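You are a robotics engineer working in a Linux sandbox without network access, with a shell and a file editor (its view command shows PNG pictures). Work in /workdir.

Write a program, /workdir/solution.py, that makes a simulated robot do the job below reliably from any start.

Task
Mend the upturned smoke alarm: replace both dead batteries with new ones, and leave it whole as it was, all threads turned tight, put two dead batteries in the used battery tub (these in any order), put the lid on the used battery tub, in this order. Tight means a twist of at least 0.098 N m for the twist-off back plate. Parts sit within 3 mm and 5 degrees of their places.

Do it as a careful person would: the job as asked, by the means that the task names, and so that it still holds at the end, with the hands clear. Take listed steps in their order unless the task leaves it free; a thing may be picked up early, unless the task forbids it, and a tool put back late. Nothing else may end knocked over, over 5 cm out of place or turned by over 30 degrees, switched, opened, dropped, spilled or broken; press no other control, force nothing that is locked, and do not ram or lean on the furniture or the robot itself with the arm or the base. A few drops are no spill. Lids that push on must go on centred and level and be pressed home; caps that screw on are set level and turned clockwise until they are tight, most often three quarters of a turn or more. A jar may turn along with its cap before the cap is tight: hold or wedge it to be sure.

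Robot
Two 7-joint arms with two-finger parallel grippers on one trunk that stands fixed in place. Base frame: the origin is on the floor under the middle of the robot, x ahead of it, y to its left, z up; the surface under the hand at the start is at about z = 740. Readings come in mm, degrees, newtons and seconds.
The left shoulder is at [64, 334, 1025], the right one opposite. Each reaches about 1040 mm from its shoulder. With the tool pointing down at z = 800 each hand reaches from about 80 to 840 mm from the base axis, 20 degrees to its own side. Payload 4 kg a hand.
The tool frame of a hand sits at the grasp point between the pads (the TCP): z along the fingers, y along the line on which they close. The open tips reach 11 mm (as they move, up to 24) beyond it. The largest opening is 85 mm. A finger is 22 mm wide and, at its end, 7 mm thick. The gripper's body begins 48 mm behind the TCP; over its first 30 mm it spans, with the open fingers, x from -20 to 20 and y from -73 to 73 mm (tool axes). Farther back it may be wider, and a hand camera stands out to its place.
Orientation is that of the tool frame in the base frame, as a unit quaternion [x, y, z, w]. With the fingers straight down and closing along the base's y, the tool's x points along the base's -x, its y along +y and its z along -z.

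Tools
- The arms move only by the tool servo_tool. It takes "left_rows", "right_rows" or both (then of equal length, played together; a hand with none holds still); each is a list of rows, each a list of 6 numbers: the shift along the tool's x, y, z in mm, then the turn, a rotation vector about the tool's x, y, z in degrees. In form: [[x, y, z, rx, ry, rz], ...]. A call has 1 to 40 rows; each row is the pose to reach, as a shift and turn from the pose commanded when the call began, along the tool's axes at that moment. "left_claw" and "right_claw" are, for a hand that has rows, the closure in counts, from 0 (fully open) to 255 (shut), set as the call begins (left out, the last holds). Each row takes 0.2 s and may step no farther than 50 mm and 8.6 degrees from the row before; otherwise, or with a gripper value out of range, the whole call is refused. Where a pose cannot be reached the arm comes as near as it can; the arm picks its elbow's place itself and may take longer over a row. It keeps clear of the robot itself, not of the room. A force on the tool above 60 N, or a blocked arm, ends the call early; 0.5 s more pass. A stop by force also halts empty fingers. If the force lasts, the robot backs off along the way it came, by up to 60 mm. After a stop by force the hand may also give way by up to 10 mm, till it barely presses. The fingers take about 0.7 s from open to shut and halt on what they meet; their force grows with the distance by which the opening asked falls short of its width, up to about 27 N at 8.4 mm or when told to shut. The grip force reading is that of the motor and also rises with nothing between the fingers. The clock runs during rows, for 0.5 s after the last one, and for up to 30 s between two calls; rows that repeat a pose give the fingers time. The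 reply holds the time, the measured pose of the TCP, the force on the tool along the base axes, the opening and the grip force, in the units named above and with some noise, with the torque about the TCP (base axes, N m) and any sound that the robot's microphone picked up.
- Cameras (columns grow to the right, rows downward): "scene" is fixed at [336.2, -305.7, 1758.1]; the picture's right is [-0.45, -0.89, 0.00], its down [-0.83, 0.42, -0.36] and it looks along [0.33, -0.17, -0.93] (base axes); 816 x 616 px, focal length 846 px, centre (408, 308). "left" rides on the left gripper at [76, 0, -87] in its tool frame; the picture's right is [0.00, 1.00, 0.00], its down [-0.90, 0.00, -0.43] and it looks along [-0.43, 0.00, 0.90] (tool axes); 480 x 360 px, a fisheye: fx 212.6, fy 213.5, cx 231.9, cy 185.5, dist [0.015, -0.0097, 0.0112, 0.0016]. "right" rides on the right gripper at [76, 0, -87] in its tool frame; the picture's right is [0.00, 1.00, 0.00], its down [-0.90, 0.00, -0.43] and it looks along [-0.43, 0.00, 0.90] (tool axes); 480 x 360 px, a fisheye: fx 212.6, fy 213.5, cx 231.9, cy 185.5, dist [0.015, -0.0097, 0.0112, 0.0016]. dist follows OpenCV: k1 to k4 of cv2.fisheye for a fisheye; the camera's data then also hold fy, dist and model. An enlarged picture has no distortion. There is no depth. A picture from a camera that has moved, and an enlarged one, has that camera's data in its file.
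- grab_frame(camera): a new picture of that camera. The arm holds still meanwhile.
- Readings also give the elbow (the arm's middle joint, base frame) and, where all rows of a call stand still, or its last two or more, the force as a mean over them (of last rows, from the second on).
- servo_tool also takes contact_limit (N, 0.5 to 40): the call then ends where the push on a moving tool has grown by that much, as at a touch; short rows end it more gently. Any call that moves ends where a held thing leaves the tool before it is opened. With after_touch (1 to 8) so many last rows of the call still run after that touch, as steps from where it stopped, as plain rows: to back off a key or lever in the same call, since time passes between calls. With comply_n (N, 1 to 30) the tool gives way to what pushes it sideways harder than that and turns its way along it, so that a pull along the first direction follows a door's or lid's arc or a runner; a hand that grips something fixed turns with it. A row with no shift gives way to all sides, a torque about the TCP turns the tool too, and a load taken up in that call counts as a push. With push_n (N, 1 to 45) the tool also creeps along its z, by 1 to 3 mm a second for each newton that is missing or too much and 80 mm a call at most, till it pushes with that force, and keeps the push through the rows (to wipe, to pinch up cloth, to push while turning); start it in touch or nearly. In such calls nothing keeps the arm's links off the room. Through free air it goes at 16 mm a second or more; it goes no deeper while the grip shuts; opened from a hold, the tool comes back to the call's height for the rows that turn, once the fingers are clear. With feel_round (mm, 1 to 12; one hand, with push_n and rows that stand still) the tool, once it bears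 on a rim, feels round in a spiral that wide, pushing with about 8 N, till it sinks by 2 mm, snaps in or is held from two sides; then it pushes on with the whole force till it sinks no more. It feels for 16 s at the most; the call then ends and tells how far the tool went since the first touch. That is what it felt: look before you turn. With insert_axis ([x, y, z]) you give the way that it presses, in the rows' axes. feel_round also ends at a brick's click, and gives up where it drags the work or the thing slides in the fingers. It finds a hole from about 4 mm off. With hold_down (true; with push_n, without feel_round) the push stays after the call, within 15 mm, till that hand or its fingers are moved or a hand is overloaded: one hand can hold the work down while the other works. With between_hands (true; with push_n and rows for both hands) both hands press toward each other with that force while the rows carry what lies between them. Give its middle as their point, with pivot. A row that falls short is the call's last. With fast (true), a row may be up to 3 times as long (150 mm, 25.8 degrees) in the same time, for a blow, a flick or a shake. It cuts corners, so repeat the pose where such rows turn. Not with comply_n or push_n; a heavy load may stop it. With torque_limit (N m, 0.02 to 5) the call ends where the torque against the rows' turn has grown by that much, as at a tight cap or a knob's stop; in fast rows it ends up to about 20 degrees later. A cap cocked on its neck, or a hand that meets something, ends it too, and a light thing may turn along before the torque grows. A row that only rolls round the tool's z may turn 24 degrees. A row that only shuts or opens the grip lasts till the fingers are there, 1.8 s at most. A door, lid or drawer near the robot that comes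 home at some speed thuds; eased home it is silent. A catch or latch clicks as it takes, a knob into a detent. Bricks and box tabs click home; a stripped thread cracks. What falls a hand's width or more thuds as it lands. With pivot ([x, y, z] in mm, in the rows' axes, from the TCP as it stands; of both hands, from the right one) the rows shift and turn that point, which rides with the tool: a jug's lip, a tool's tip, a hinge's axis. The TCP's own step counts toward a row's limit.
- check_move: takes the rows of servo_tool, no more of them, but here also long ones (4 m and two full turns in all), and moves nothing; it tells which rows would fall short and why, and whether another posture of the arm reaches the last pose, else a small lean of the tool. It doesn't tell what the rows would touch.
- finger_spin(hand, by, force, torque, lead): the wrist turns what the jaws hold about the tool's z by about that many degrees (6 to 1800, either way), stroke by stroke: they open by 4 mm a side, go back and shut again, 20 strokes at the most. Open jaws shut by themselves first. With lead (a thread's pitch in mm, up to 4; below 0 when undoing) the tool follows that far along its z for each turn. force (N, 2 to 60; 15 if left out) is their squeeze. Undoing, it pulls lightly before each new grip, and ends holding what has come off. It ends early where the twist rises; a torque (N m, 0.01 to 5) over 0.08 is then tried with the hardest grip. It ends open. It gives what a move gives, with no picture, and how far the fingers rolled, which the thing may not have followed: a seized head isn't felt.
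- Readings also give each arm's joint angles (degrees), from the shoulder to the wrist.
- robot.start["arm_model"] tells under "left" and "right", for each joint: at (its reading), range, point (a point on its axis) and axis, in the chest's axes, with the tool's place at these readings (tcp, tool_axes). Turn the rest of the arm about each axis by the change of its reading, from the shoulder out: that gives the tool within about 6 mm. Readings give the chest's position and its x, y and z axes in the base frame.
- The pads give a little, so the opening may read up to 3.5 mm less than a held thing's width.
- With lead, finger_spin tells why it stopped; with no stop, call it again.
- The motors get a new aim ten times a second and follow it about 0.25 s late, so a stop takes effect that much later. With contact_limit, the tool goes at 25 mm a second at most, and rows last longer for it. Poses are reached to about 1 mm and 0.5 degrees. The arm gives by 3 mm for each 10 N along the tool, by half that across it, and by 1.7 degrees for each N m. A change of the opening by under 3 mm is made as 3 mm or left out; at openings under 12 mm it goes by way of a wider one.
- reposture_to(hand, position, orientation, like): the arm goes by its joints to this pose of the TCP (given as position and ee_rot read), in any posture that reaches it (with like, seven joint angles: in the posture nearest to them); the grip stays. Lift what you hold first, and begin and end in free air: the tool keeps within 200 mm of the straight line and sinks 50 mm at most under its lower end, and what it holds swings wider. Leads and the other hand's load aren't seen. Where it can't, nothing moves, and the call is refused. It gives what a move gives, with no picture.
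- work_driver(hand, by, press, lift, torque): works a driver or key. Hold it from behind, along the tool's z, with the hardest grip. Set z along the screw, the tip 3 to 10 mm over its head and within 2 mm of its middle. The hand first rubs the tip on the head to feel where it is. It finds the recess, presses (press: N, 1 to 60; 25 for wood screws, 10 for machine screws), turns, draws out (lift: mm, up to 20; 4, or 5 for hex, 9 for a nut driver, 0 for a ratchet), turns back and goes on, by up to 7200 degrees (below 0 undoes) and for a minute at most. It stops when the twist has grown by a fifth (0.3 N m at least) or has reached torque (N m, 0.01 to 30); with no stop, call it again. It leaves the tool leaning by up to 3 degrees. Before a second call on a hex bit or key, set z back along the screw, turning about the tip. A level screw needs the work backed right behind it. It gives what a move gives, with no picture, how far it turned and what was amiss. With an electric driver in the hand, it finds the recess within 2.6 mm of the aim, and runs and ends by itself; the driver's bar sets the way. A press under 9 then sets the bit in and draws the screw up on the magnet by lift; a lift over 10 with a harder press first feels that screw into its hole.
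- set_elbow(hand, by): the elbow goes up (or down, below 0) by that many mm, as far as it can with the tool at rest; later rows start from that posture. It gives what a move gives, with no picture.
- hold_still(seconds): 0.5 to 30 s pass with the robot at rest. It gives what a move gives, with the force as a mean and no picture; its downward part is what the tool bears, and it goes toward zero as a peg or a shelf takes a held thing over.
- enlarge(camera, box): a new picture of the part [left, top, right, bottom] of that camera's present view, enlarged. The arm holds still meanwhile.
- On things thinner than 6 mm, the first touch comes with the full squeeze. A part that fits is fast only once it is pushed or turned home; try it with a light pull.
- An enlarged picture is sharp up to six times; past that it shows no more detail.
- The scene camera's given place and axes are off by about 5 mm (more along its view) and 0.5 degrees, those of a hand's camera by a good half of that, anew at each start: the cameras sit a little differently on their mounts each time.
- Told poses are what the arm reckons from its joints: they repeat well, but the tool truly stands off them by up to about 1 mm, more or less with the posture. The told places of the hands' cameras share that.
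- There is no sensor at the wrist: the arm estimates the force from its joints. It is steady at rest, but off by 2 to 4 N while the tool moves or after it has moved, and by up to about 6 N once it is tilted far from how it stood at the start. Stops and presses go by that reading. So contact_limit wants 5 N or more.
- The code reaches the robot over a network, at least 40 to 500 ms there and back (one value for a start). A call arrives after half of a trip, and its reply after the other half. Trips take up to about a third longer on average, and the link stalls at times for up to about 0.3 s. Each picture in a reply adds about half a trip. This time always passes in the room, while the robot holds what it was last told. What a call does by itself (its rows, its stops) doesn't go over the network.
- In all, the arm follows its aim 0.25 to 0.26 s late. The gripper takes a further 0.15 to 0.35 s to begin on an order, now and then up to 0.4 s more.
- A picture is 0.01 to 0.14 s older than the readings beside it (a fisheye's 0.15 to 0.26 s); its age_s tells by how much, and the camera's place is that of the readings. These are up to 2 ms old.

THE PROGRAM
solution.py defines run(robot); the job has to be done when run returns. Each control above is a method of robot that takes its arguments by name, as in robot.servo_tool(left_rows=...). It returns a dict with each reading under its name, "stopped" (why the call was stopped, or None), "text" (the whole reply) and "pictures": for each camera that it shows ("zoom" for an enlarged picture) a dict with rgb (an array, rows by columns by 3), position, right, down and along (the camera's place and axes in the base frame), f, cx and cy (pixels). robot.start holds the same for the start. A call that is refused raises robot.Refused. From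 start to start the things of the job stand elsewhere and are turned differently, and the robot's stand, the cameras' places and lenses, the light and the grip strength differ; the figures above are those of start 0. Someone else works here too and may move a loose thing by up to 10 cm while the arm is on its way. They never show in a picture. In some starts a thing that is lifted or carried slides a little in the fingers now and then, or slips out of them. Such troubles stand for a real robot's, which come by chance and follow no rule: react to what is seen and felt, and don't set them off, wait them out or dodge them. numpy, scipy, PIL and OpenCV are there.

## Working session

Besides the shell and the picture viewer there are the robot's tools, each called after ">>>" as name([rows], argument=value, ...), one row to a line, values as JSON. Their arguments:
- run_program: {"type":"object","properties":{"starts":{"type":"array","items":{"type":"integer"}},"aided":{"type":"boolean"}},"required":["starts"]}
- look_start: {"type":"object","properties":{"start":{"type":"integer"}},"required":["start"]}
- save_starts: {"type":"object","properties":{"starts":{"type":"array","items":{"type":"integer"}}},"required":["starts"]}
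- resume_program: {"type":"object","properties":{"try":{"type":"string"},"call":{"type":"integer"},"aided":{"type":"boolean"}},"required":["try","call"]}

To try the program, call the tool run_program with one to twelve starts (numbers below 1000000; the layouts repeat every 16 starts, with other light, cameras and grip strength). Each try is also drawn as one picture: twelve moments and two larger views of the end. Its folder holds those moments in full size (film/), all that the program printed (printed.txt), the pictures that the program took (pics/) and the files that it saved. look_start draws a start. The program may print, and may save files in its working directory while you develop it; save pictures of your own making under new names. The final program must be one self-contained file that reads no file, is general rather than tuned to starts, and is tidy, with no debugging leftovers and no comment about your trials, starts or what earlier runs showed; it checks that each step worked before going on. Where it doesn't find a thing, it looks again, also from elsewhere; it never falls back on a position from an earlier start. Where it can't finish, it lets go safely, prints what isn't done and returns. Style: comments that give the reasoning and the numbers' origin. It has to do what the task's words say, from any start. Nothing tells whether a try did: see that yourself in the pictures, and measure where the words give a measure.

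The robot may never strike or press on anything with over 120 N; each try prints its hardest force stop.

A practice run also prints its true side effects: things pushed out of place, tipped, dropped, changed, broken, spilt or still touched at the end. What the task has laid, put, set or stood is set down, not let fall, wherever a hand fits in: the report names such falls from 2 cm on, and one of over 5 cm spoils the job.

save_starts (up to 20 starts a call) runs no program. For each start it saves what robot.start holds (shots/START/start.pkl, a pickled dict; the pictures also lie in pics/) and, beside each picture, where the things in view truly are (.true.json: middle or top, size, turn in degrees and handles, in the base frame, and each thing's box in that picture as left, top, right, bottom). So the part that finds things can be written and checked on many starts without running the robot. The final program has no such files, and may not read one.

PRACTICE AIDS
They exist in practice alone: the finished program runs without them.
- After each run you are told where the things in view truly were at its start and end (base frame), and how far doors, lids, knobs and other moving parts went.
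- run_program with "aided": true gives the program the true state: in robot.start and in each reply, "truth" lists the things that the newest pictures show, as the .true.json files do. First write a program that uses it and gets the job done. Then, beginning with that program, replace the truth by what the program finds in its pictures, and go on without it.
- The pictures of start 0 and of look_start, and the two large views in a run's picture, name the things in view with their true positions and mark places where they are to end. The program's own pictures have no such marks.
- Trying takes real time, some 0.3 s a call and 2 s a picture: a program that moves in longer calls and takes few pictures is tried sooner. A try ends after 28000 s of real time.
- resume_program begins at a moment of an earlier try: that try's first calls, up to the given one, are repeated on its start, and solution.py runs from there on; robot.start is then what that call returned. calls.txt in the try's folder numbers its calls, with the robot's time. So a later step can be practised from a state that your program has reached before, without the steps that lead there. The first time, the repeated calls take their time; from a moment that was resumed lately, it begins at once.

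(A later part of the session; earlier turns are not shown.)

View /workdir/m0.png

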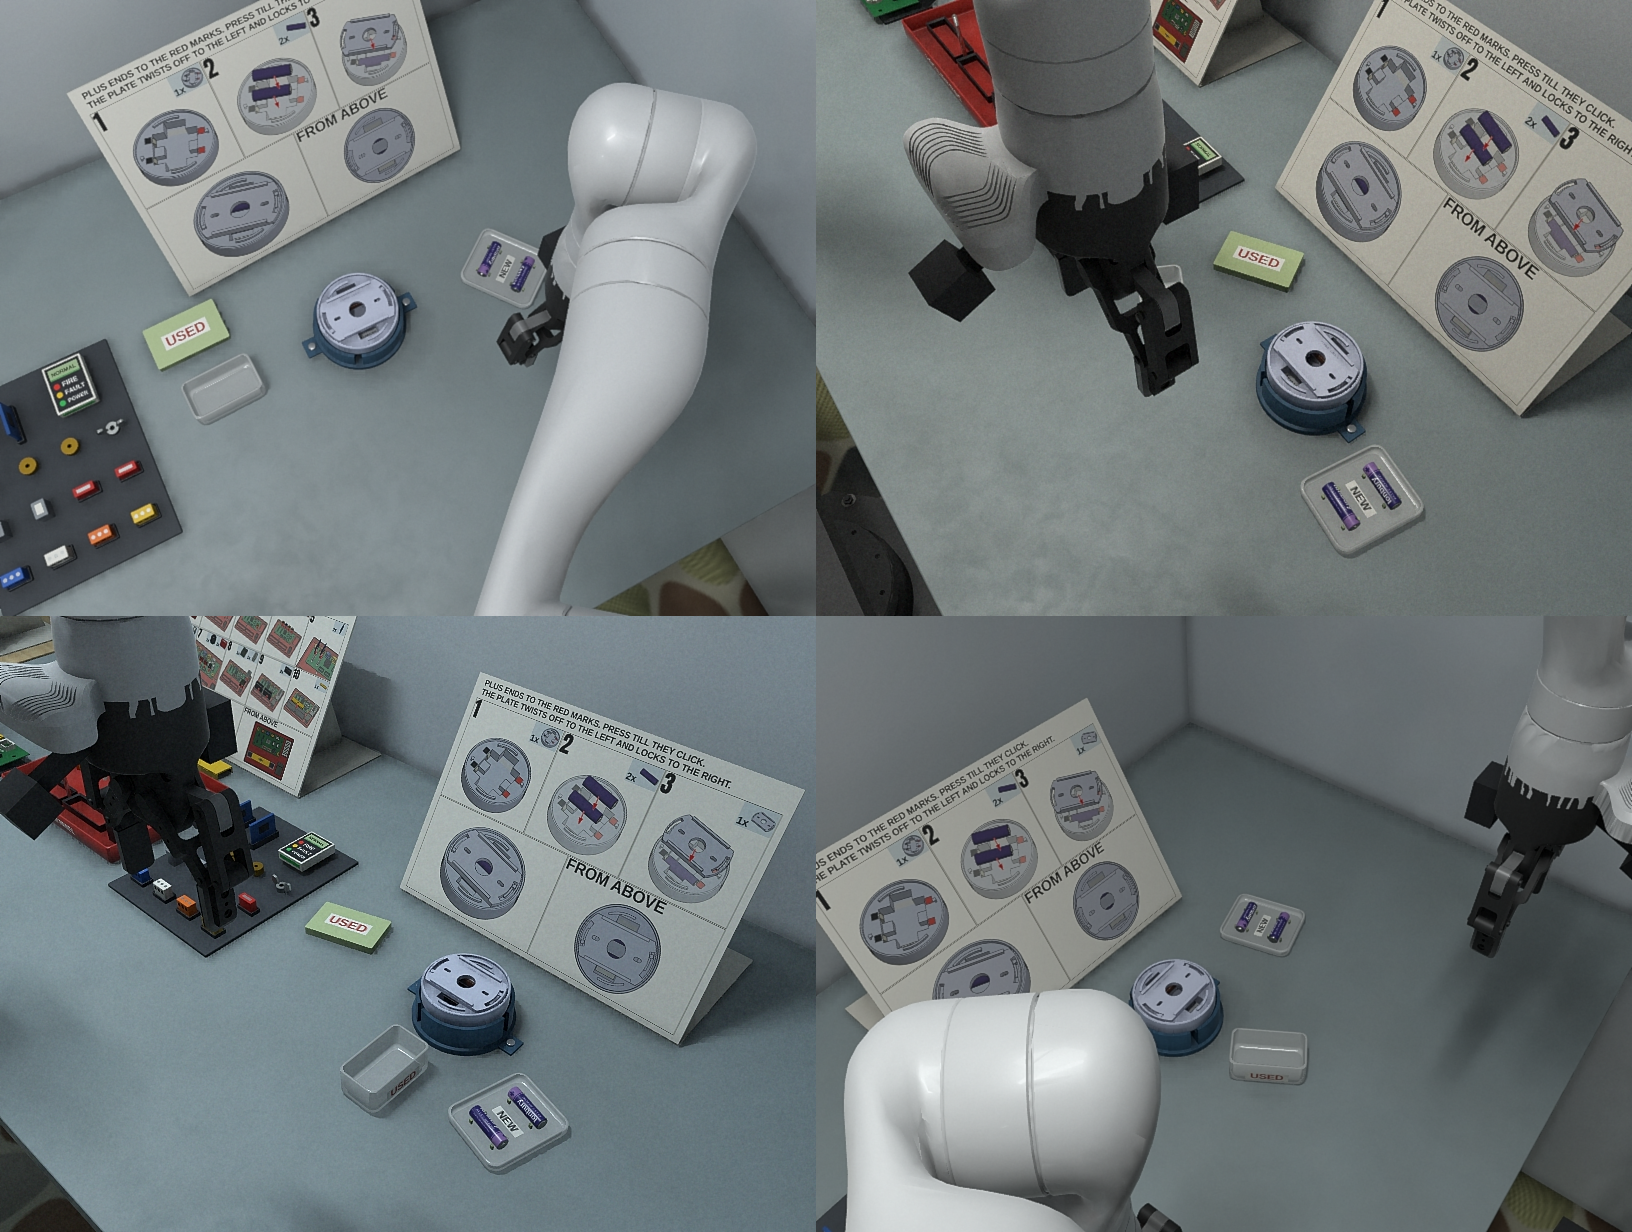

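View /workdir/m1.png

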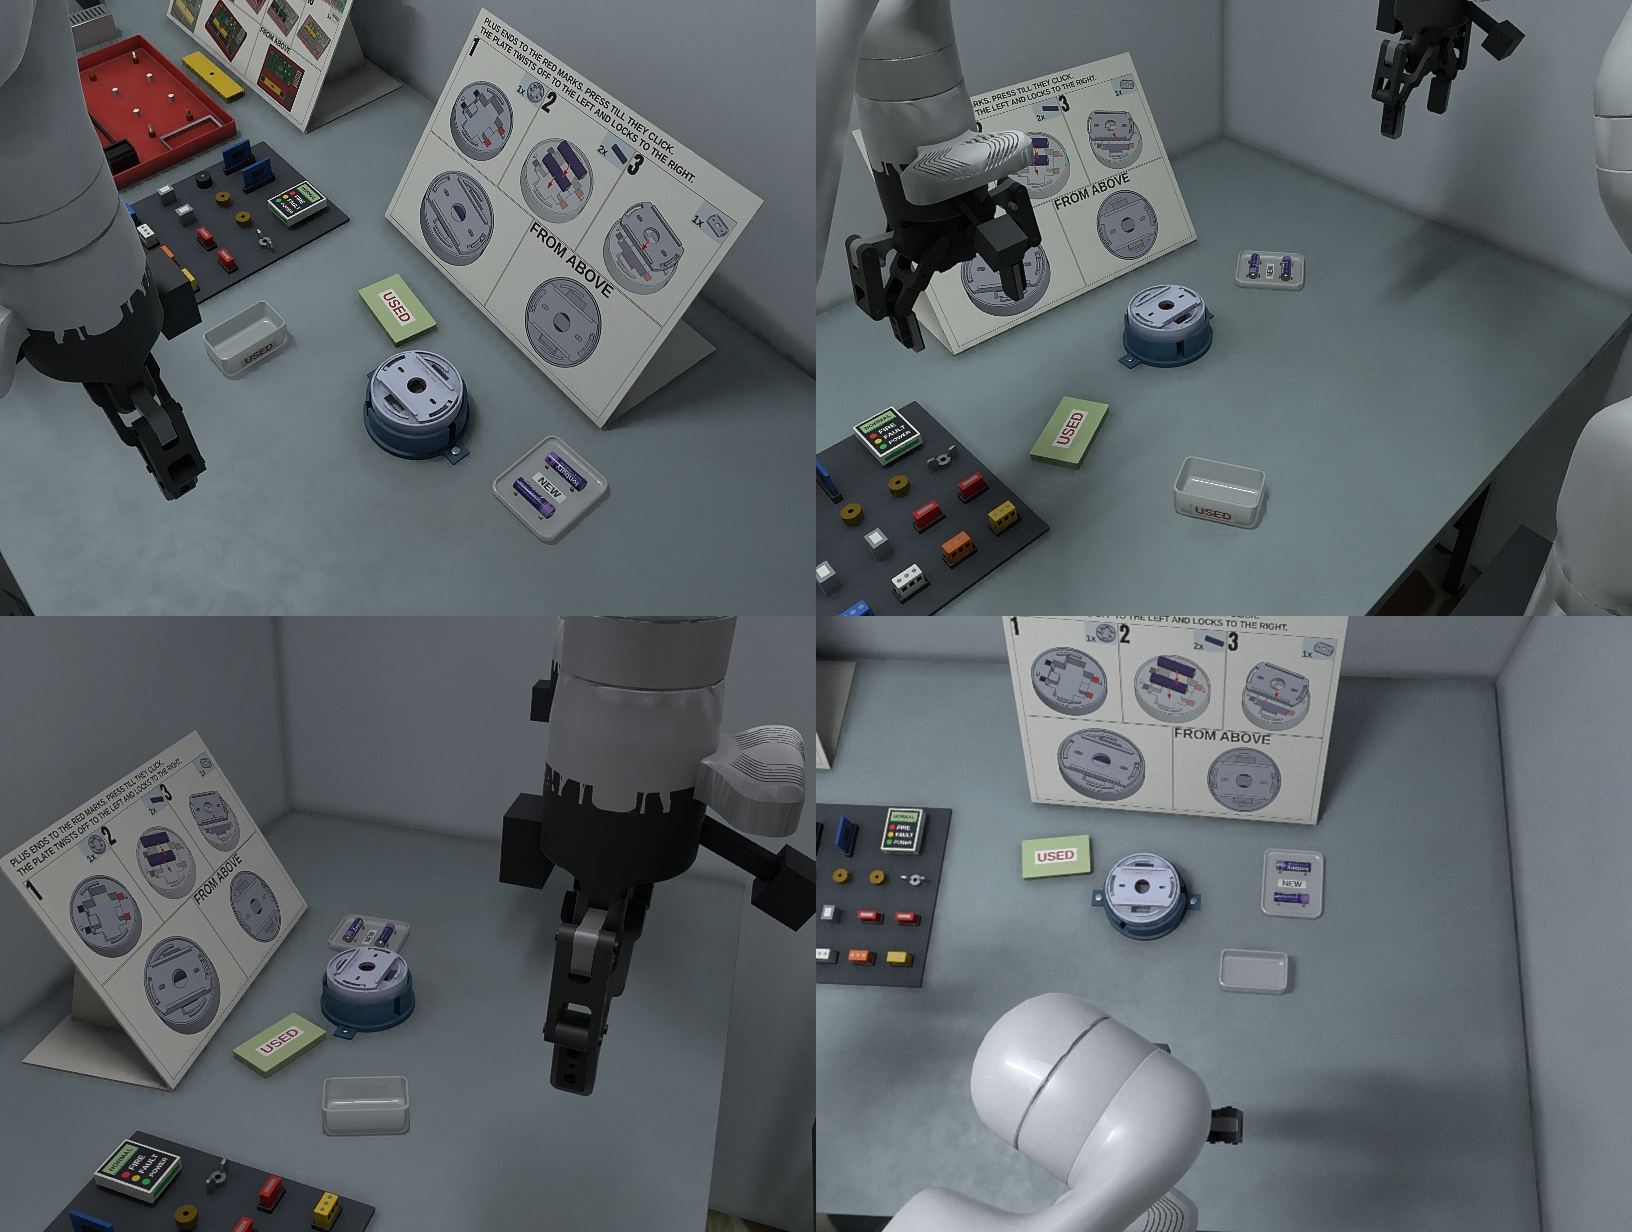

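View /workdir/m2.png

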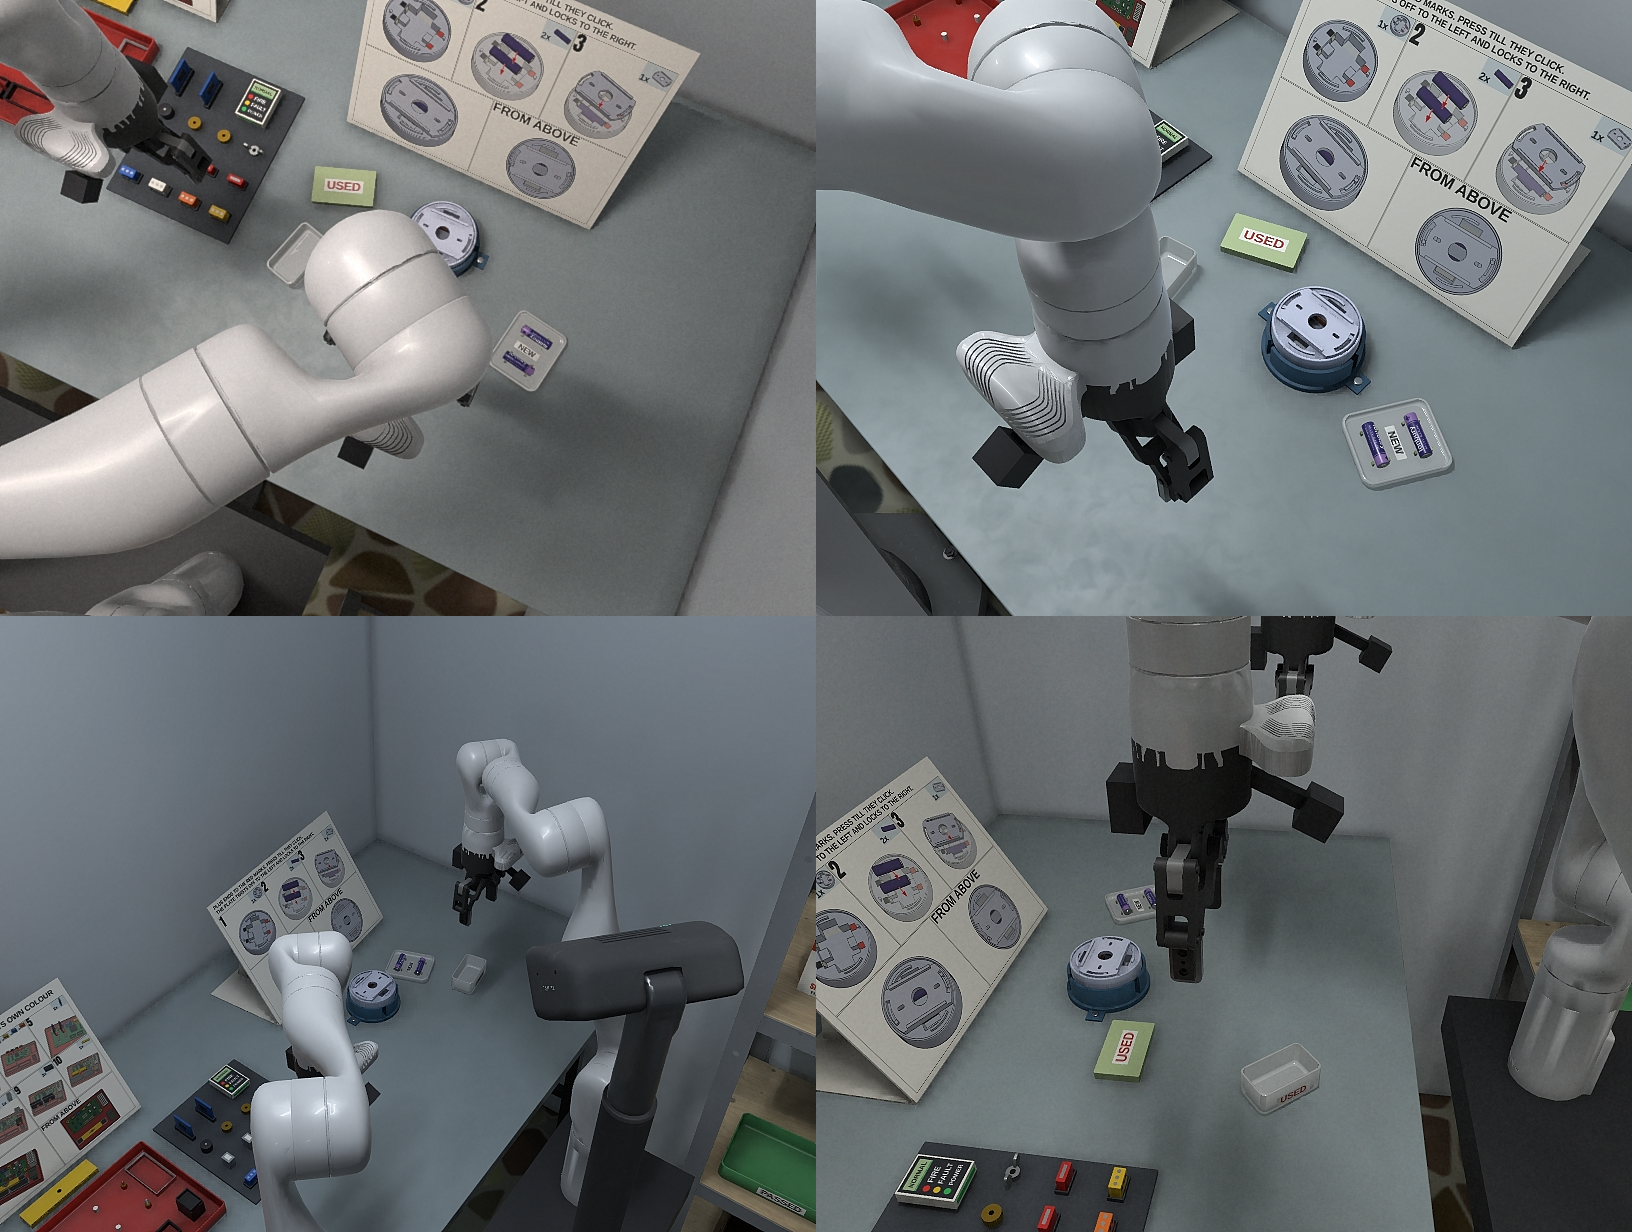

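View /workdir/m3.png

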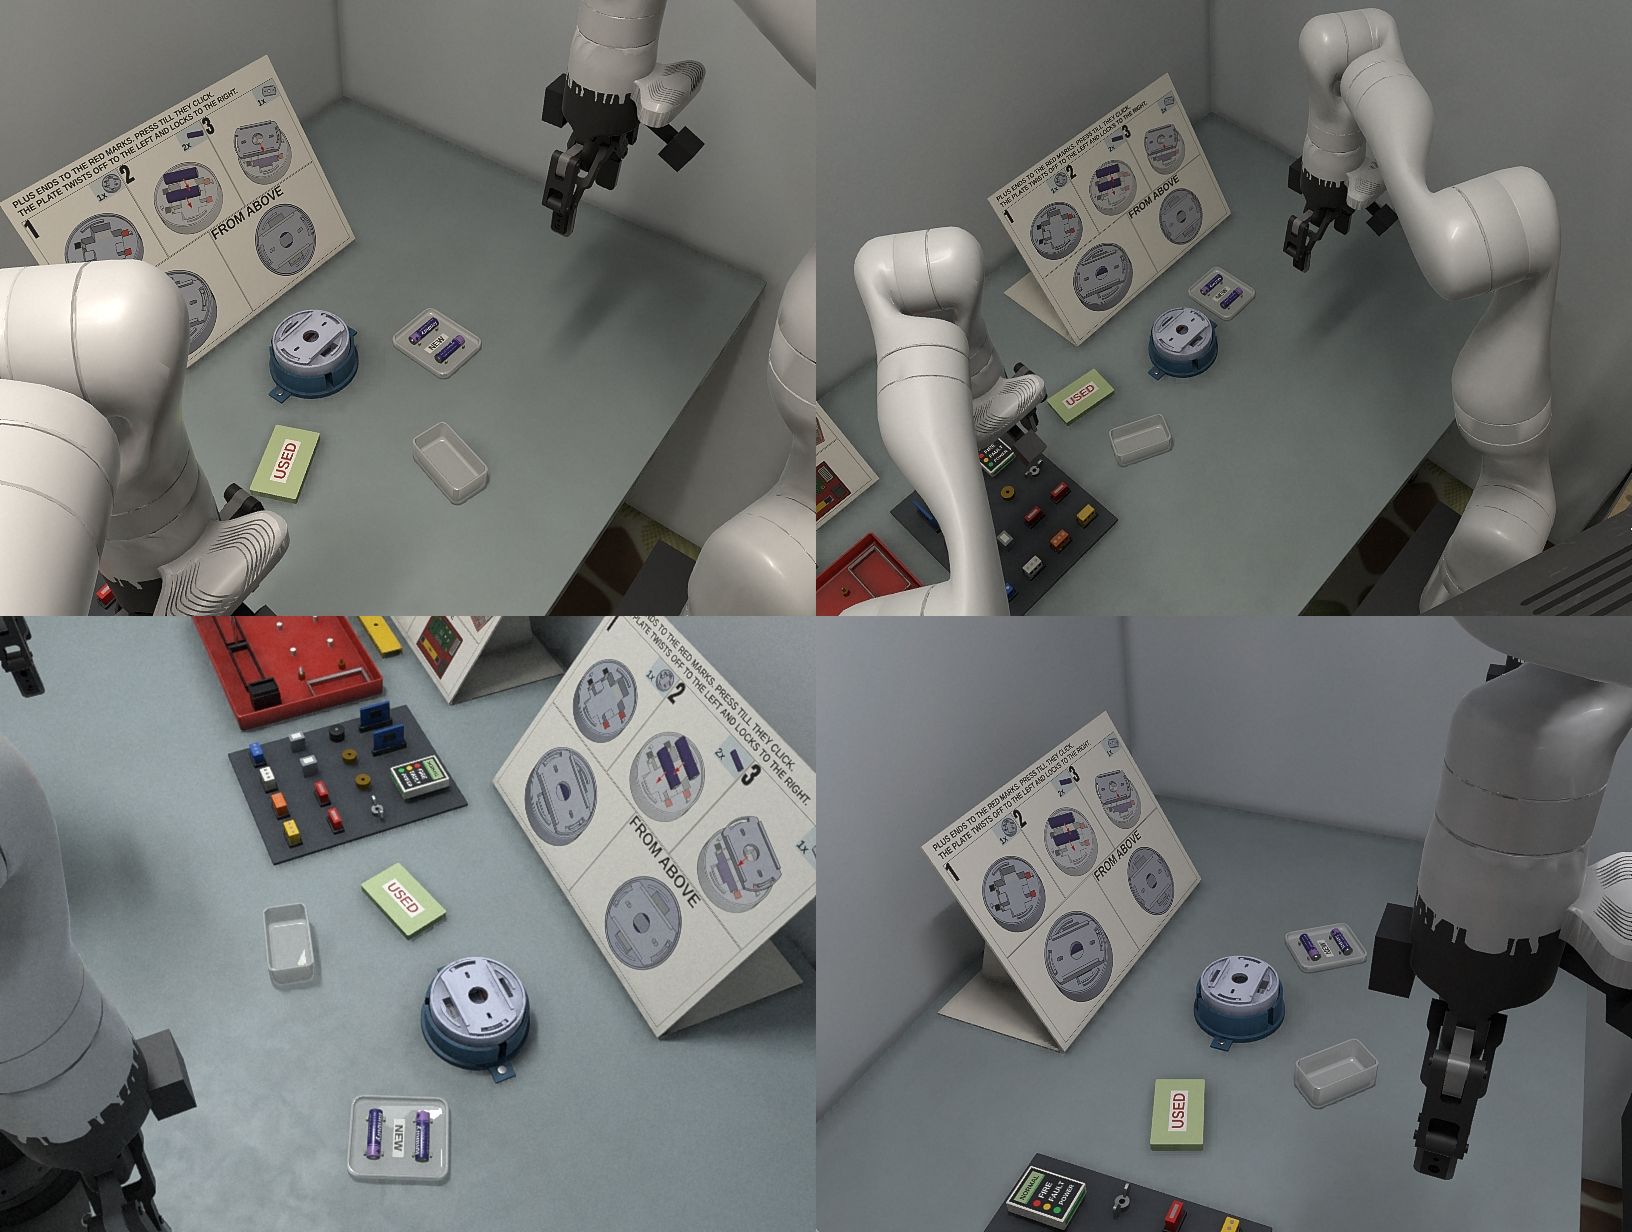

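```bash
mkdir -p /workdir/dev; cd /workdir; cat > dev/base.py <<'EOF'
import numpy as np, cv2, pickle, time
from scipy.spatial.transform import Rotation as Rot

def down(yaw, tilt=0.0):
    """fingers down; yaw 0 = closing along base y, camera on the robot's side"""
    R0 = np.diag([-1.0, 1.0, -1.0])
    return Rot.from_euler('z', yaw, degrees=True).as_matrix() @ R0 @ Rot.from_euler('y', tilt, degrees=True).as_matrix()

class Arm:
    def __init__(s, robot, hand='right'):
        s.r = robot; s.h = hand; s.last = robot.start; s.n = 0
    def pos(s): return np.array(s.last[s.h + '_position'], float)
    def rot(s): return Rot.from_quat(s.last[s.h + '_ee_rot']).as_matrix()
    def show(s, tag=''):
        L = s.last; h = s.h
        e = Rot.from_matrix(s.rot() @ np.diag([-1.0, 1.0, -1.0])).as_euler('xyz', degrees=True)
        print(tag, 't', L['clock'], 'p', L[h+'_position'], 'e', np.round(e,1), 'F', L[h+'_ft_force'], 'T', L[h+'_ft_torque'], 'op', L[h+'_opening'], L[h+'_grasp_force'], 'stop', L['stopped'], {k:v for k,v in L.items() if 'sound' in k or 'hear' in k})
    def rows(s, p, R, step=40.0, ang=8.0):
        p0, R0 = s.pos(), s.rot()
        d = R0.T @ (np.asarray(p, float) - p0)
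        w = Rot.from_matrix(R0.T @ R).as_rotvec(degrees=True)
        n = max(1, int(np.ceil(max(np.linalg.norm(d) / step, np.linalg.norm(w) / ang))))
        return [list(map(float, np.r_[d, w] * (i + 1) / n)) for i in range(n)]
    def servo(s, rows, claw=None, **k):
        a = {s.h + '_rows': rows}
        if claw is not None: a[s.h + '_claw'] = int(claw)
        s.last = s.r.servo_tool(**a, **k)
        return s.last
    def go(s, p, R=None, claw=None, step=40.0, ang=8.0, tag='go', **k):
        if R is None: R = s.rot()
        rows = s.rows(p, R, step, ang)
        while len(rows) > 40:
            s.servo(rows[:40], claw, **k); rows = s.rows(p, R, step, ang)
        s.servo(rows, claw, **k); s.show(tag); return s.last
    def grip(s, claw):
        s.servo([[0.0]*6], claw); s.show('grip %d' % claw)
    def save(s, pic, name):
        pickle.dump(dict(pic, tcp=s.pos(), R=s.rot()), open(name + '.pkl', 'wb'))
        cv2.imwrite(name + '.png', pic['rgb'][:, :, ::-1])
    def frame(s, cam, name):
        r = s.r.grab_frame(camera=cam); s.save(r['pictures'][cam], name); return r['pictures'][cam]
    def zoom(s, cam, box, name):
        r = s.r.enlarge(camera=cam, box=[int(b) for b in box]); s.save(r['pictures']['zoom'], name); return r['pictures']['zoom']

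def project(pic, P):
    d = np.asarray(P, float) - pic['position']
    x, y, z = d @ pic['right'], d @ pic['down'], d @ pic['along']
    if pic.get('model') == 'fisheye':
        r = np.hypot(x, y); th = np.arctan2(r, z); k = pic['dist']
        td = th * (1 + k[0]*th**2 + k[1]*th**4 + k[2]*th**6 + k[3]*th**8)
        sc = td / np.maximum(r, 1e-9)
        return np.stack([pic['cx'] + pic['f'] * x * sc, pic['cy'] + pic['fy'] * y * sc], -1)
    return np.stack([pic['cx'] + pic['f'] * x / z, pic['cy'] + pic.get('fy', pic['f']) * y / z], -1)
EOF
cat dev/base.py > solution.py; cat >> solution.py <<'EOF'

def run(robot):
    a = Arm(robot)
    print(robot.start.get('truth'))
    z = a.zoom('scene', [60, 0, 470, 300], 'card')
    print({k:v for k,v in z.items() if k!='rgb'}, z['rgb'].shape)
    a.zoom('scene', [120, 40, 330, 200], 'card2')
    a.zoom('scene', [295, 260, 425, 375], 'alarm_s')
    c = np.array([700, -420, 795.])
    r = a.go(c + [0, 0, 100], down(0))
    print(r.keys(), r['pictures'].keys()); print(r['text'])
    pic = a.frame('right', 'r0')
    u = project(pic, c)
    z = a.zoom('right', [u[0]-90, u[1]-68, u[0]+90, u[1]+68], 'z0')
    print({k:v for k,v in z.items() if k!='rgb'}, z['rgb'].shape)
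    a.go(c + [0, 0, 60], down(0))
    pic = a.frame('right', 'r1')
    u = project(pic, c)
    z = a.zoom('right', [u[0]-100, u[1]-85, u[0]+100, u[1]+85], 'z1')
    print({k:v for k,v in z.items() if k!='rgb'}, z['rgb'].shape)
    a.go(c + [0, 0, 60], down(-90))
    pic = a.frame('right', 'r2')
    u = project(pic, c)
    z = a.zoom('right', [u[0]-100, u[1]-85, u[0]+100, u[1]+85], 'z2')
    print(a.last['right_joint angles'])
    a.go(c + [0, 0, 60], down(0))
    a.go(c + [0, 0, 60], down(90))
    print(a.last['right_joint angles'])
    pic = a.frame('right', 'r3')
    u = project(pic, c)
    z = a.zoom('right', [u[0]-100, u[1]-85, u[0]+100, u[1]+85], 'z3')
    for cl in (0, 40, 80, 120, 160, 200, 220, 240, 255):
        a.grip(cl)
EOF
```

```text
(no output)
```

>>> run_program(starts=[0], aided=true)

```text
start 0: the program ran to its end; ended at 22 s after 25 calls; force stops 0; side effects: none; picture: runs/002_start0/film.png
truly, at the start (base frame, mm): fresh battery middle [664.0, -638.0, 751.0], turned -53.0 degrees; fresh battery middle [702.0, -610.0, 751.0], turned 127.0 degrees; twist-off back plate middle [700.0, -420.0, 795.0], turned -90.0 degrees; dead battery middle [715.0, -421.0, 783.0], turned -90.0 degrees; used battery tub top [693.0, -233.0, 744.0], turned 92.0 degrees; used battery tub middle [693.0, -233.0, 758.0], turned 92.0 degrees; small clear tray middle [683.0, -624.0, 746.0], turned -53.0 degrees; upturned smoke alarm middle [700.0, -420.0, 771.0], turned -90.0 degrees; white terminal plug middle [596.0, 11.0, 756.0], turned -90.0 degrees; orange terminal plug middle [596.0, -41.0, 756.0], turned -90.0 degrees; blue terminal plug middle [596.0, 63.0, 756.0], turned -90.0 degrees; yellow terminal plug middle [596.0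, -93.0, 756.0], turned -90.0 degrees; grey relay middle [654.0, 11.0, 758.0], turned -90.0 degrees; red fuse carrier middle [654.0, -41.0, 756.0], turned -90.0 degrees; grey relay middle [654.0, 63.0, 758.0], turned -90.0 degrees; red fuse carrier middle [654.0, -93.0, 756.0], turned -90.0 degrees
truly, at the end (base frame, mm): fresh battery middle [664.0, -638.0, 751.0], turned -53.0 degrees; fresh battery middle [702.0, -610.0, 751.0], turned 127.0 degrees; twist-off back plate middle [700.0, -420.0, 795.0], turned -90.0 degrees; dead battery middle [686.0, -421.0, 783.0], turned -90.0 degrees; dead battery middle [715.0, -421.0, 783.0], turned -90.0 degrees; used battery tub top [693.0, -233.0, 744.0], turned 92.0 degrees; used battery tub middle [693.0, -233.0, 758.0], turned 92.0 degrees; upturned smoke alarm middle [700.0, -420.0, 771.0], turned -90.0 degrees; small clear tray middle [683.0, -624.0, 746.0], turned -53.0 degrees; battery leaflet middle [949.0, -440.0, 873.0], turned -85.0 degrees; green tub lid middle [786.0, -217.0, 745.0], turned -89.0 degrees; wing nut middle [712.0, -93.0, 755.0], turned -90.0 degrees; red fuse carrier middle [654.0, -93.0, 756.0], turned -90.0 degrees; yellow terminal plug middle [596.0, -93.0, 756.0], turned -90.0 degrees; white terminal plug middle [596.0, 11.0, 756.0], turned -90.0 degrees; orange terminal plug middle [596.0, -41.0, 756.0], turned -90.0 degrees
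0.1
right_joint angles: [3.4, 55.7, 32.0, 49.3, -26.1, 80.6, -159.3]
right_elbow: [408.9, -316.1, 1258.8]
right joints allow a turn about the tool's z of: [20.0, -360.0]
chest position: [-0.1, -0.1, 1024.7]
chest axes: [[1.0, 0.0001, 0.0001], [-0.0001, 1.0, 0.0], [-0.0001, 0.0, 1.0]]
{'position': array([ 624.1, -419.4,  981.3]), 'right': array([-1.8e-03,  1.0e+00,  2.0e-04]), 'down': array([0.9026, 0.0015, 0.4305]), 'along': array([ 4.305e-01,  9.000e-04, -9.026e-01]), 'f': 506.8, 'cx': 245.6, 'cy': 277.9, 'age_s': 0.219} (480, 480, 3)
go t 4.1 p [699.7, -419.8, 855.1] e [0.  0.  0.1] F [-1.5, 0.2, 1.2] T [0.12, -0.11, -0.12] op 85.2 0.0 stop None {}
{'position': array([ 622.9, -419.6,  942.1]), 'right': array([-1.6e-03,  1.0e+00,  2.0e-04]), 'down': array([0.9022, 0.0013, 0.4313]), 'along': array([ 4.313e-01,  9.000e-04, -9.022e-01]), 'f': 441.5, 'cx': 242.3, 'cy': 220.0, 'age_s': 0.223} (480, 480, 3)
go t 6.9 p [700.2, -419.5, 854.7] e [  0.3  -0.2 -34.6] F [-0.7, -0.4, 0.0] T [-0.04, 0.04, 0.01] op 85.2 0.2 stop None {}
[16.5, 77.5, 94.9, 54.6, -82.8, 101.1, -175.2]
go t 8.9 p [700.2, -419.9, 855.9] e [ 0.  -0.1 -0.2] F [-0.5, -1.3, 0.2] T [0.05, -0.01, -0.17] op 85.2 0.1 stop None {}
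go t 11.9 p [699.2, -420.2, 854.6] e [ 0.3 -0.2 90.2] F [0.1, -1.4, -1.9] T [0.19, 0.13, 0.03] op 85.2 0.2 stop None {}
[16.1, 75.8, 90.7, 53.8, -78.8, 99.3, -51.1]
grip 0 t 13.2 p [699.2, -420.1, 854.6] e [ 0.3 -0.2 90.1] F [0.1, -1.3, -1.7] T [0.17, 0.14, 0.03] op 85.2 0.0 stop None {}
grip 40 t 14.4 p [699.2, -420.1, 854.6] e [ 0.3 -0.2 90.1] F [0.2, -1.3, -1.8] T [0.17, 0.15, 0.03] op 72.4 0.1 stop None {}
grip 80 t 15.4 p [699.2, -420.1, 854.7] e [ 0.3 -0.2 90.1] F [0.0, -1.4, -1.9] T [0.19, 0.12, 0.03] op 58.4 0.0 stop None {}
grip 120 t 16.6 p [699.2, -420.1, 854.6] e [ 0.3 -0.2 90.1] F [0.2, -1.3, -1.8] T [0.18, 0.15, 0.04] op 45.2 0.1 stop None {}
grip 160 t 17.8 p [699.2, -420.1, 854.6] e [ 0.3 -0.2 90.1] F [0.2, -1.5, -1.9] T [0.2, 0.14, 0.03] op 32.0 0.1 stop None {}
grip 200 t 19.0 p [699.2, -420.1, 854.6] e [ 0.3 -0.2 90.1] F [0.2, -1.2, -1.9] T [0.16, 0.14, 0.04] op 18.0 0.0 stop None {}
grip 220 t 20.3 p [699.2, -420.1, 854.6] e [ 0.3 -0.2 90.1] F [0.1, -1.4, -1.8] T [0.19, 0.13, 0.03] op 11.2 0.1 stop None {}
grip 240 t 21.3 p [699.2, -420.1, 854.6] e [ 0.3 -0.2 90.1] F [0.1, -1.3, -1.8] T [0.17, 0.14, 0.03] op 4.4 0.0 stop None {}
grip 255 t 22.3 p [699.2, -420.1, 854.6] e [ 0.3 -0.2 90.1] F [0.0, -1.3, -1.7] T [0.18, 0.12, 0.03] op 0.0 22.3 stop None {}
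```

```bash
cd /workdir/runs/002_start0; ls . pics film; cat calls.txt | head -30; cut -c1-300 printed.txt | head -40; python3 -c "
import cv2, numpy as np
ims=[cv2.imread(n+'.png') for n in ['card','card2','alarm_s','z0','z1','z3']]
print([i.shape for i in ims])
ims=[cv2.resize(i,(640,640)) for i in ims]
cv2.imwrite('/workdir/v.png',np.vstack([np.hstack(ims[:3]),np.hstack(ims[3:])]))
"
```

```text
.:
alarm_s.pkl
alarm_s.png
calls.txt
card.pkl
card.png
card2.pkl
card2.png
film
film.png
pics
printed.txt
r0.pkl
r0.png
r1.pkl
r1.png
r2.pkl
r2.png
r3.pkl
r3.png
solution.py
z0.pkl
z0.png
z1.pkl
z1.png
z2.pkl
z2.png
z3.pkl
z3.png

film:
00_0s.png
01_0s.png
02_7s.png
03_7s.png
04_7s.png
05_12s.png
06_12s.png
07_18s.png
08_18s.png
09_18s.png
10_22s.png
11_22s.png

pics:
000_left.json
000_left.png
000_right.json
000_right.png
000_scene.json
000_scene.png
001_zoom.json
001_zoom.png
002_zoom.json
002_zoom.png
003_zoom.json
003_zoom.png
005_right.json
005_right.png
006_zoom.json
006_zoom.png
008_right.json
008_right.png
009_zoom.json
009_zoom.png
012_right.json
012_right.png
013_zoom.json
013_zoom.png
017_right.json
017_right.png
018_zoom.json
018_zoom.png
1 0.1 s enlarge
2 0.3 s enlarge
3 0.6 s enlarge
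4 2.7 s servo_tool
5 2.8 s grab_frame
6 3.0 s enlarge
7 4.1 s servo_tool
8 4.2 s grab_frame
9 4.5 s enlarge
10 6.9 s servo_tool
11 7.0 s grab_frame
12 7.2 s enlarge
13 8.9 s servo_tool
14 11.9 s servo_tool
15 12.1 s grab_frame
16 12.3 s enlarge
17 13.2 s servo_tool
18 14.4 s servo_tool
19 15.4 s servo_tool
20 16.6 s servo_tool
21 17.8 s servo_tool
22 19.0 s servo_tool
23 20.3 s servo_tool
24 21.3 s servo_tool
25 22.3 s servo_tool
[{'name': 'fresh battery', 'centre': [664.0, -638.0, 751.0], 'size': [50.0, 14.0, 14.0], 'yaw': -53.0, 'tilt': 0, 'foot_top_z': [744.0, 758.0]}, {'name': 'fresh battery', 'centre': [702.0, -610.0, 751.0], 'size': [50.0, 14.0, 14.0], 'yaw': 127.0, 'tilt': 0, 'foot_top_z': [744.0, 758.0]}, {'name': 't
{'position': array([ 336.2, -305.7, 1758.1]), 'right': array([-0.4521, -0.892 ,  0.    ]), 'down': array([-0.8304,  0.4209, -0.365 ]), 'along': array([ 0.3256, -0.165 , -0.931 ]), 'f': 1684.2, 'cx': 692.6, 'cy': 613.0, 'age_s': 0.063} (616, 816, 3)
go t 2.7 p [700.3, -420.1, 895.0] e [-0.2  0.2 -0. ] F [-1.2, 0.7, 0.5] T [-0.25, -0.21, 0.02] op 85.2 0.1 stop None {}
dict_keys(['stopped', 'text', 'clock', 'left_position', 'left_ee_rot', 'left_ft_force', 'left_ft_torque', 'left_opening', 'left_grasp_force', 'left_joint angles', 'left_elbow', 'right_position', 'right_ee_rot', 'right_ft_force', 'right_ft_torque', 'right_opening', 'right_grasp_force', 'right_joint a
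clock: 2.7
left_position: [376.2, -2.4, 1047.4]
left_ee_rot: [-0.001, 1.0, 0.0, 0.001]
left_ft_force: [-0.5, -0.2, -0.3]
left_ft_torque: [-0.01, -0.13, 0.0]
left_opening: 85.2
left_grasp_force: 0.1
left_joint angles: [48.0, 20.9, 2.5, 80.3, -0.9, 78.8, 134.5]
left_elbow: [164.9, 221.9, 1417.9]
right_position: [700.3, -420.1, 895.0]
right_ee_rot: [0.0, 1.0, -0.002, -0.002]
right_ft_force: [-1.2, 0.7, 0.5]
right_ft_torque: [-0.25, -0.21, 0.02]
right_opening: 85.2
right_grasp_force: 0.1
right_joint angles: [3.4, 55.7, 32.0, 49.3, -26.1, 80.6, -159.3]
right_elbow: [408.9, -316.1, 1258.8]
right joints allow a turn about the tool's z of: [20.0, -360.0]
chest position: [-0.1, -0.1, 1024.7]
chest axes: [[1.0, 0.0001, 0.0001], [-0.0001, 1.0, 0.0], [-0.0001, 0.0, 1.0]]
{'position': array([ 624.1, -419.4,  981.3]), 'right': array([-1.8e-03,  1.0e+00,  2.0e-04]), 'down': array([0.9026, 0.0015, 0.4305]), 'along': array([ 4.305e-01,  9.000e-04, -9.026e-01]), 'f': 506.8, 'cx': 245.6, 'cy': 277.9, 'age_s': 0.219} (480, 480, 3)
go t 4.1 p [699.7, -419.8, 855.1] e [0.  0.  0.1] F [-1.5, 0.2, 1.2] T [0.12, -0.11, -0.12] op 85.2 0.0 stop None {}
{'position': array([ 622.9, -419.6,  942.1]), 'right': array([-1.6e-03,  1.0e+00,  2.0e-04]), 'down': array([0.9022, 0.0013, 0.4313]), 'along': array([ 4.313e-01,  9.000e-04, -9.022e-01]), 'f': 441.5, 'cx': 242.3, 'cy': 220.0, 'age_s': 0.223} (480, 480, 3)
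go t 6.9 p [700.2, -419.5, 854.7] e [  0.3  -0.2 -34.6] F [-0.7, -0.4, 0.0] T [-0.04, 0.04, 0.01] op 85.2 0.2 stop None {}
[16.5, 77.5, 94.9, 54.6, -82.8, 101.1, -175.2]
go t 8.9 p [700.2, -419.9, 855.9] e [ 0.  -0.1 -0.2] F [-0.5, -1.3, 0.2] T [0.05, -0.01, -0.17] op 85.2 0.1 stop None {}
go t 11.9 p [699.2, -420.2, 854.6] e [ 0.3 -0.2 90.2] F [0.1, -1.4, -1.9] T [0.19, 0.13, 0.03] op 85.2 0.2 stop None {}
[16.1, 75.8, 90.7, 53.8, -78.8, 99.3, -51.1]
grip 0 t 13.2 p [699.2, -420.1, 854.6] e [ 0.3 -0.2 90.1] F [0.1, -1.3, -1.7] T [0.17, 0.14, 0.03] op 85.2 0.0 stop None {}
grip 40 t 14.4 p [699.2, -420.1, 854.6] e [ 0.3 -0.2 90.1] F [0.2, -1.3, -1.8] T [0.17, 0.15, 0.03] op 72.4 0.1 stop None {}
grip 80 t 15.4 p [699.2, -420.1, 854.7] e [ 0.3 -0.2 90.1] F [0.0, -1.4, -1.9] T [0.19, 0.12, 0.03] op 58.4 0.0 stop None {}
grip 120 t 16.6 p [699.2, -420.1, 854.6] e [ 0.3 -0.2 90.1] F [0.2, -1.3, -1.8] T [0.18, 0.15, 0.04] op 45.2 0.1 stop None {}
grip 160 t 17.8 p [699.2, -420.1, 854.6] e [ 0.3 -0.2 90.1] F [0.2, -1.5, -1.9] T [0.2, 0.14, 0.03] op 32.0 0.1 stop None {}
grip 200 t 19.0 p [699.2, -420.1, 854.6] e [ 0.3 -0.2 90.1] F [0.2, -1.2, -1.9] T [0.16, 0.14, 0.04] op 18.0 0.0 stop None {}
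grip 220 t 20.3 p [699.2, -420.1, 854.6] e [ 0.3 -0.2 90.1] F [0.1, -1.4, -1.8] T [0.19, 0.13, 0.03] op 11.2 0.1 stop None {}
grip 240 t 21.3 p [699.2, -420.1, 854.6] e [ 0.3 -0.2 90.1] F [0.1, -1.3, -1.8] T [0.17, 0.14, 0.03] op 4.4 0.0 stop None {}
[(616, 816, 3), (616, 816, 3), (616, 816, 3), (480, 480, 3), (480, 480, 3), (480, 480, 3)]
```

View /workdir/v.png

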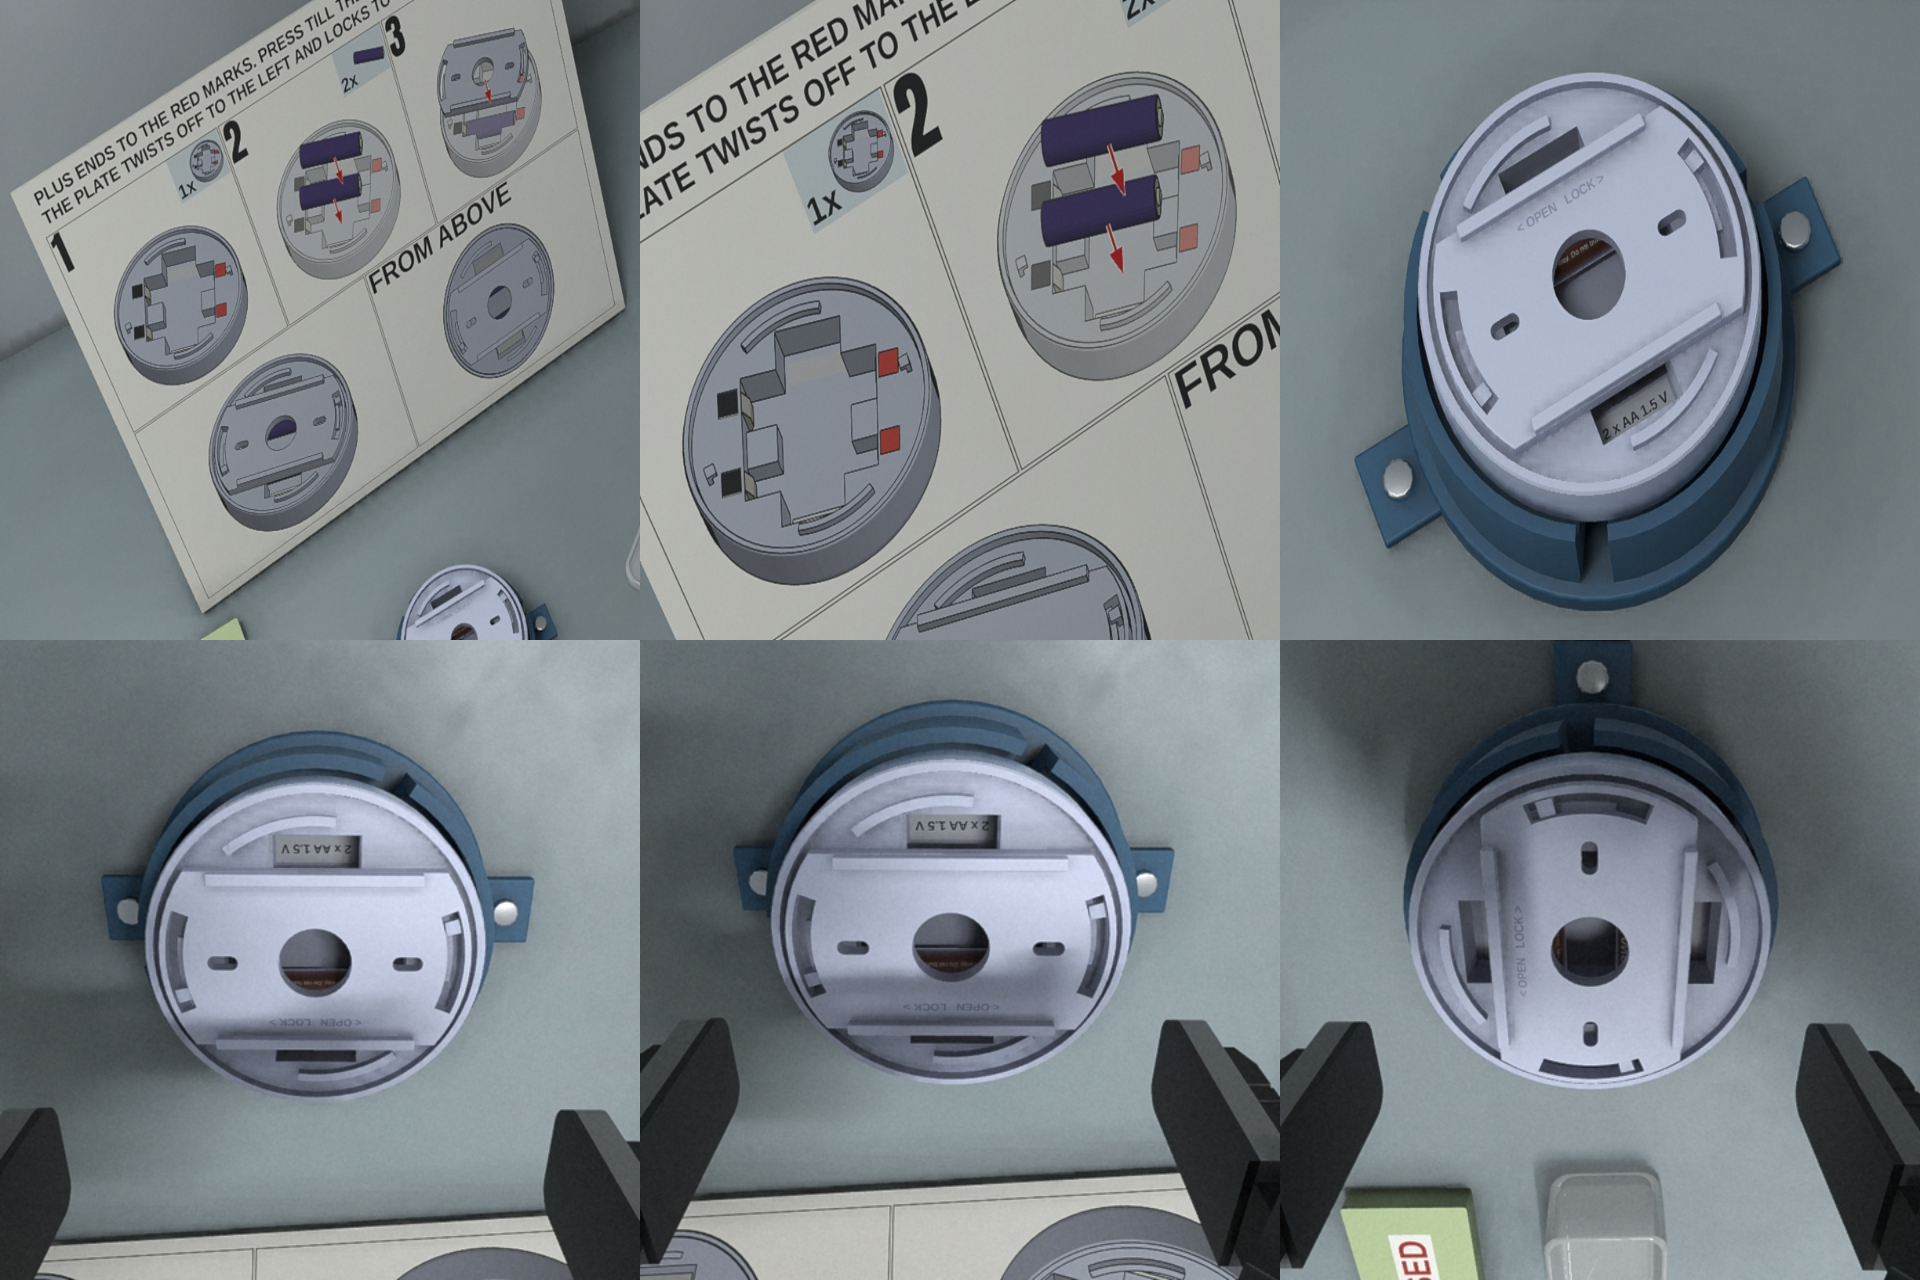

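```bash
cd /workdir; cat > dev/ortho.py <<'EOF'
import sys, pickle, numpy as np, cv2
sys.path.insert(0,'/workdir/dev')
from base import project
def ortho(pic, c, half=60, res=8, yaw=0, grid=True):
    """top view, picture up = +x (turned by yaw), left = +y"""
    n=int(2*half*res)
    g=(np.arange(n)+0.5)/res-half
    X,Y=np.meshgrid(-g,-g,indexing='ij')
    a=np.radians(yaw)
    P=np.stack([c[0]+X*np.cos(a)-Y*np.sin(a),c[1]+X*np.sin(a)+Y*np.cos(a),np.full_like(X,c[2])],-1)
    uv=project(pic,P).astype(np.float32)
    im=cv2.remap(np.ascontiguousarray(pic['rgb'][:,:,::-1]),uv[...,0]-0.5,uv[...,1]-0.5,cv2.INTER_CUBIC)
    if grid:
        ov=im.copy()
        for k in range(-int(half//10)*10,int(half)+1,10):
            p=int((half-k)*res)
            cv2.line(ov,(p,0),(p,n),(0,255,255) if k else (0,0,255),1); cv2.line(ov,(0,p),(n,p),(0,255,255) if k else (0,0,255),1)
        im=cv2.addWeighted(im,0.7,ov,0.3,0)
        for k in range(-int(half//10)*10,int(half)+1,10):
            p=int((half-k)*res)
            cv2.putText(im,str(k),(p+2,12),0,0.4,(0,255,255)); cv2.putText(im,str(k),(2,p-2),0,0.4,(0,255,255))
    return im
def load(f): return pickle.load(open(f,'rb'))
EOF
python3 -c "
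import sys; sys.path.insert(0,'dev')
from ortho import *
a=ortho(load('runs/002_start0/z1.pkl'),[700,-420,794],56,8)
b=ortho(load('runs/002_start0/z3.pkl'),[700,-420,794],56,8)
cv2.imwrite('v.png',np.hstack([a,b]))
"
```

```text
(no output)
```

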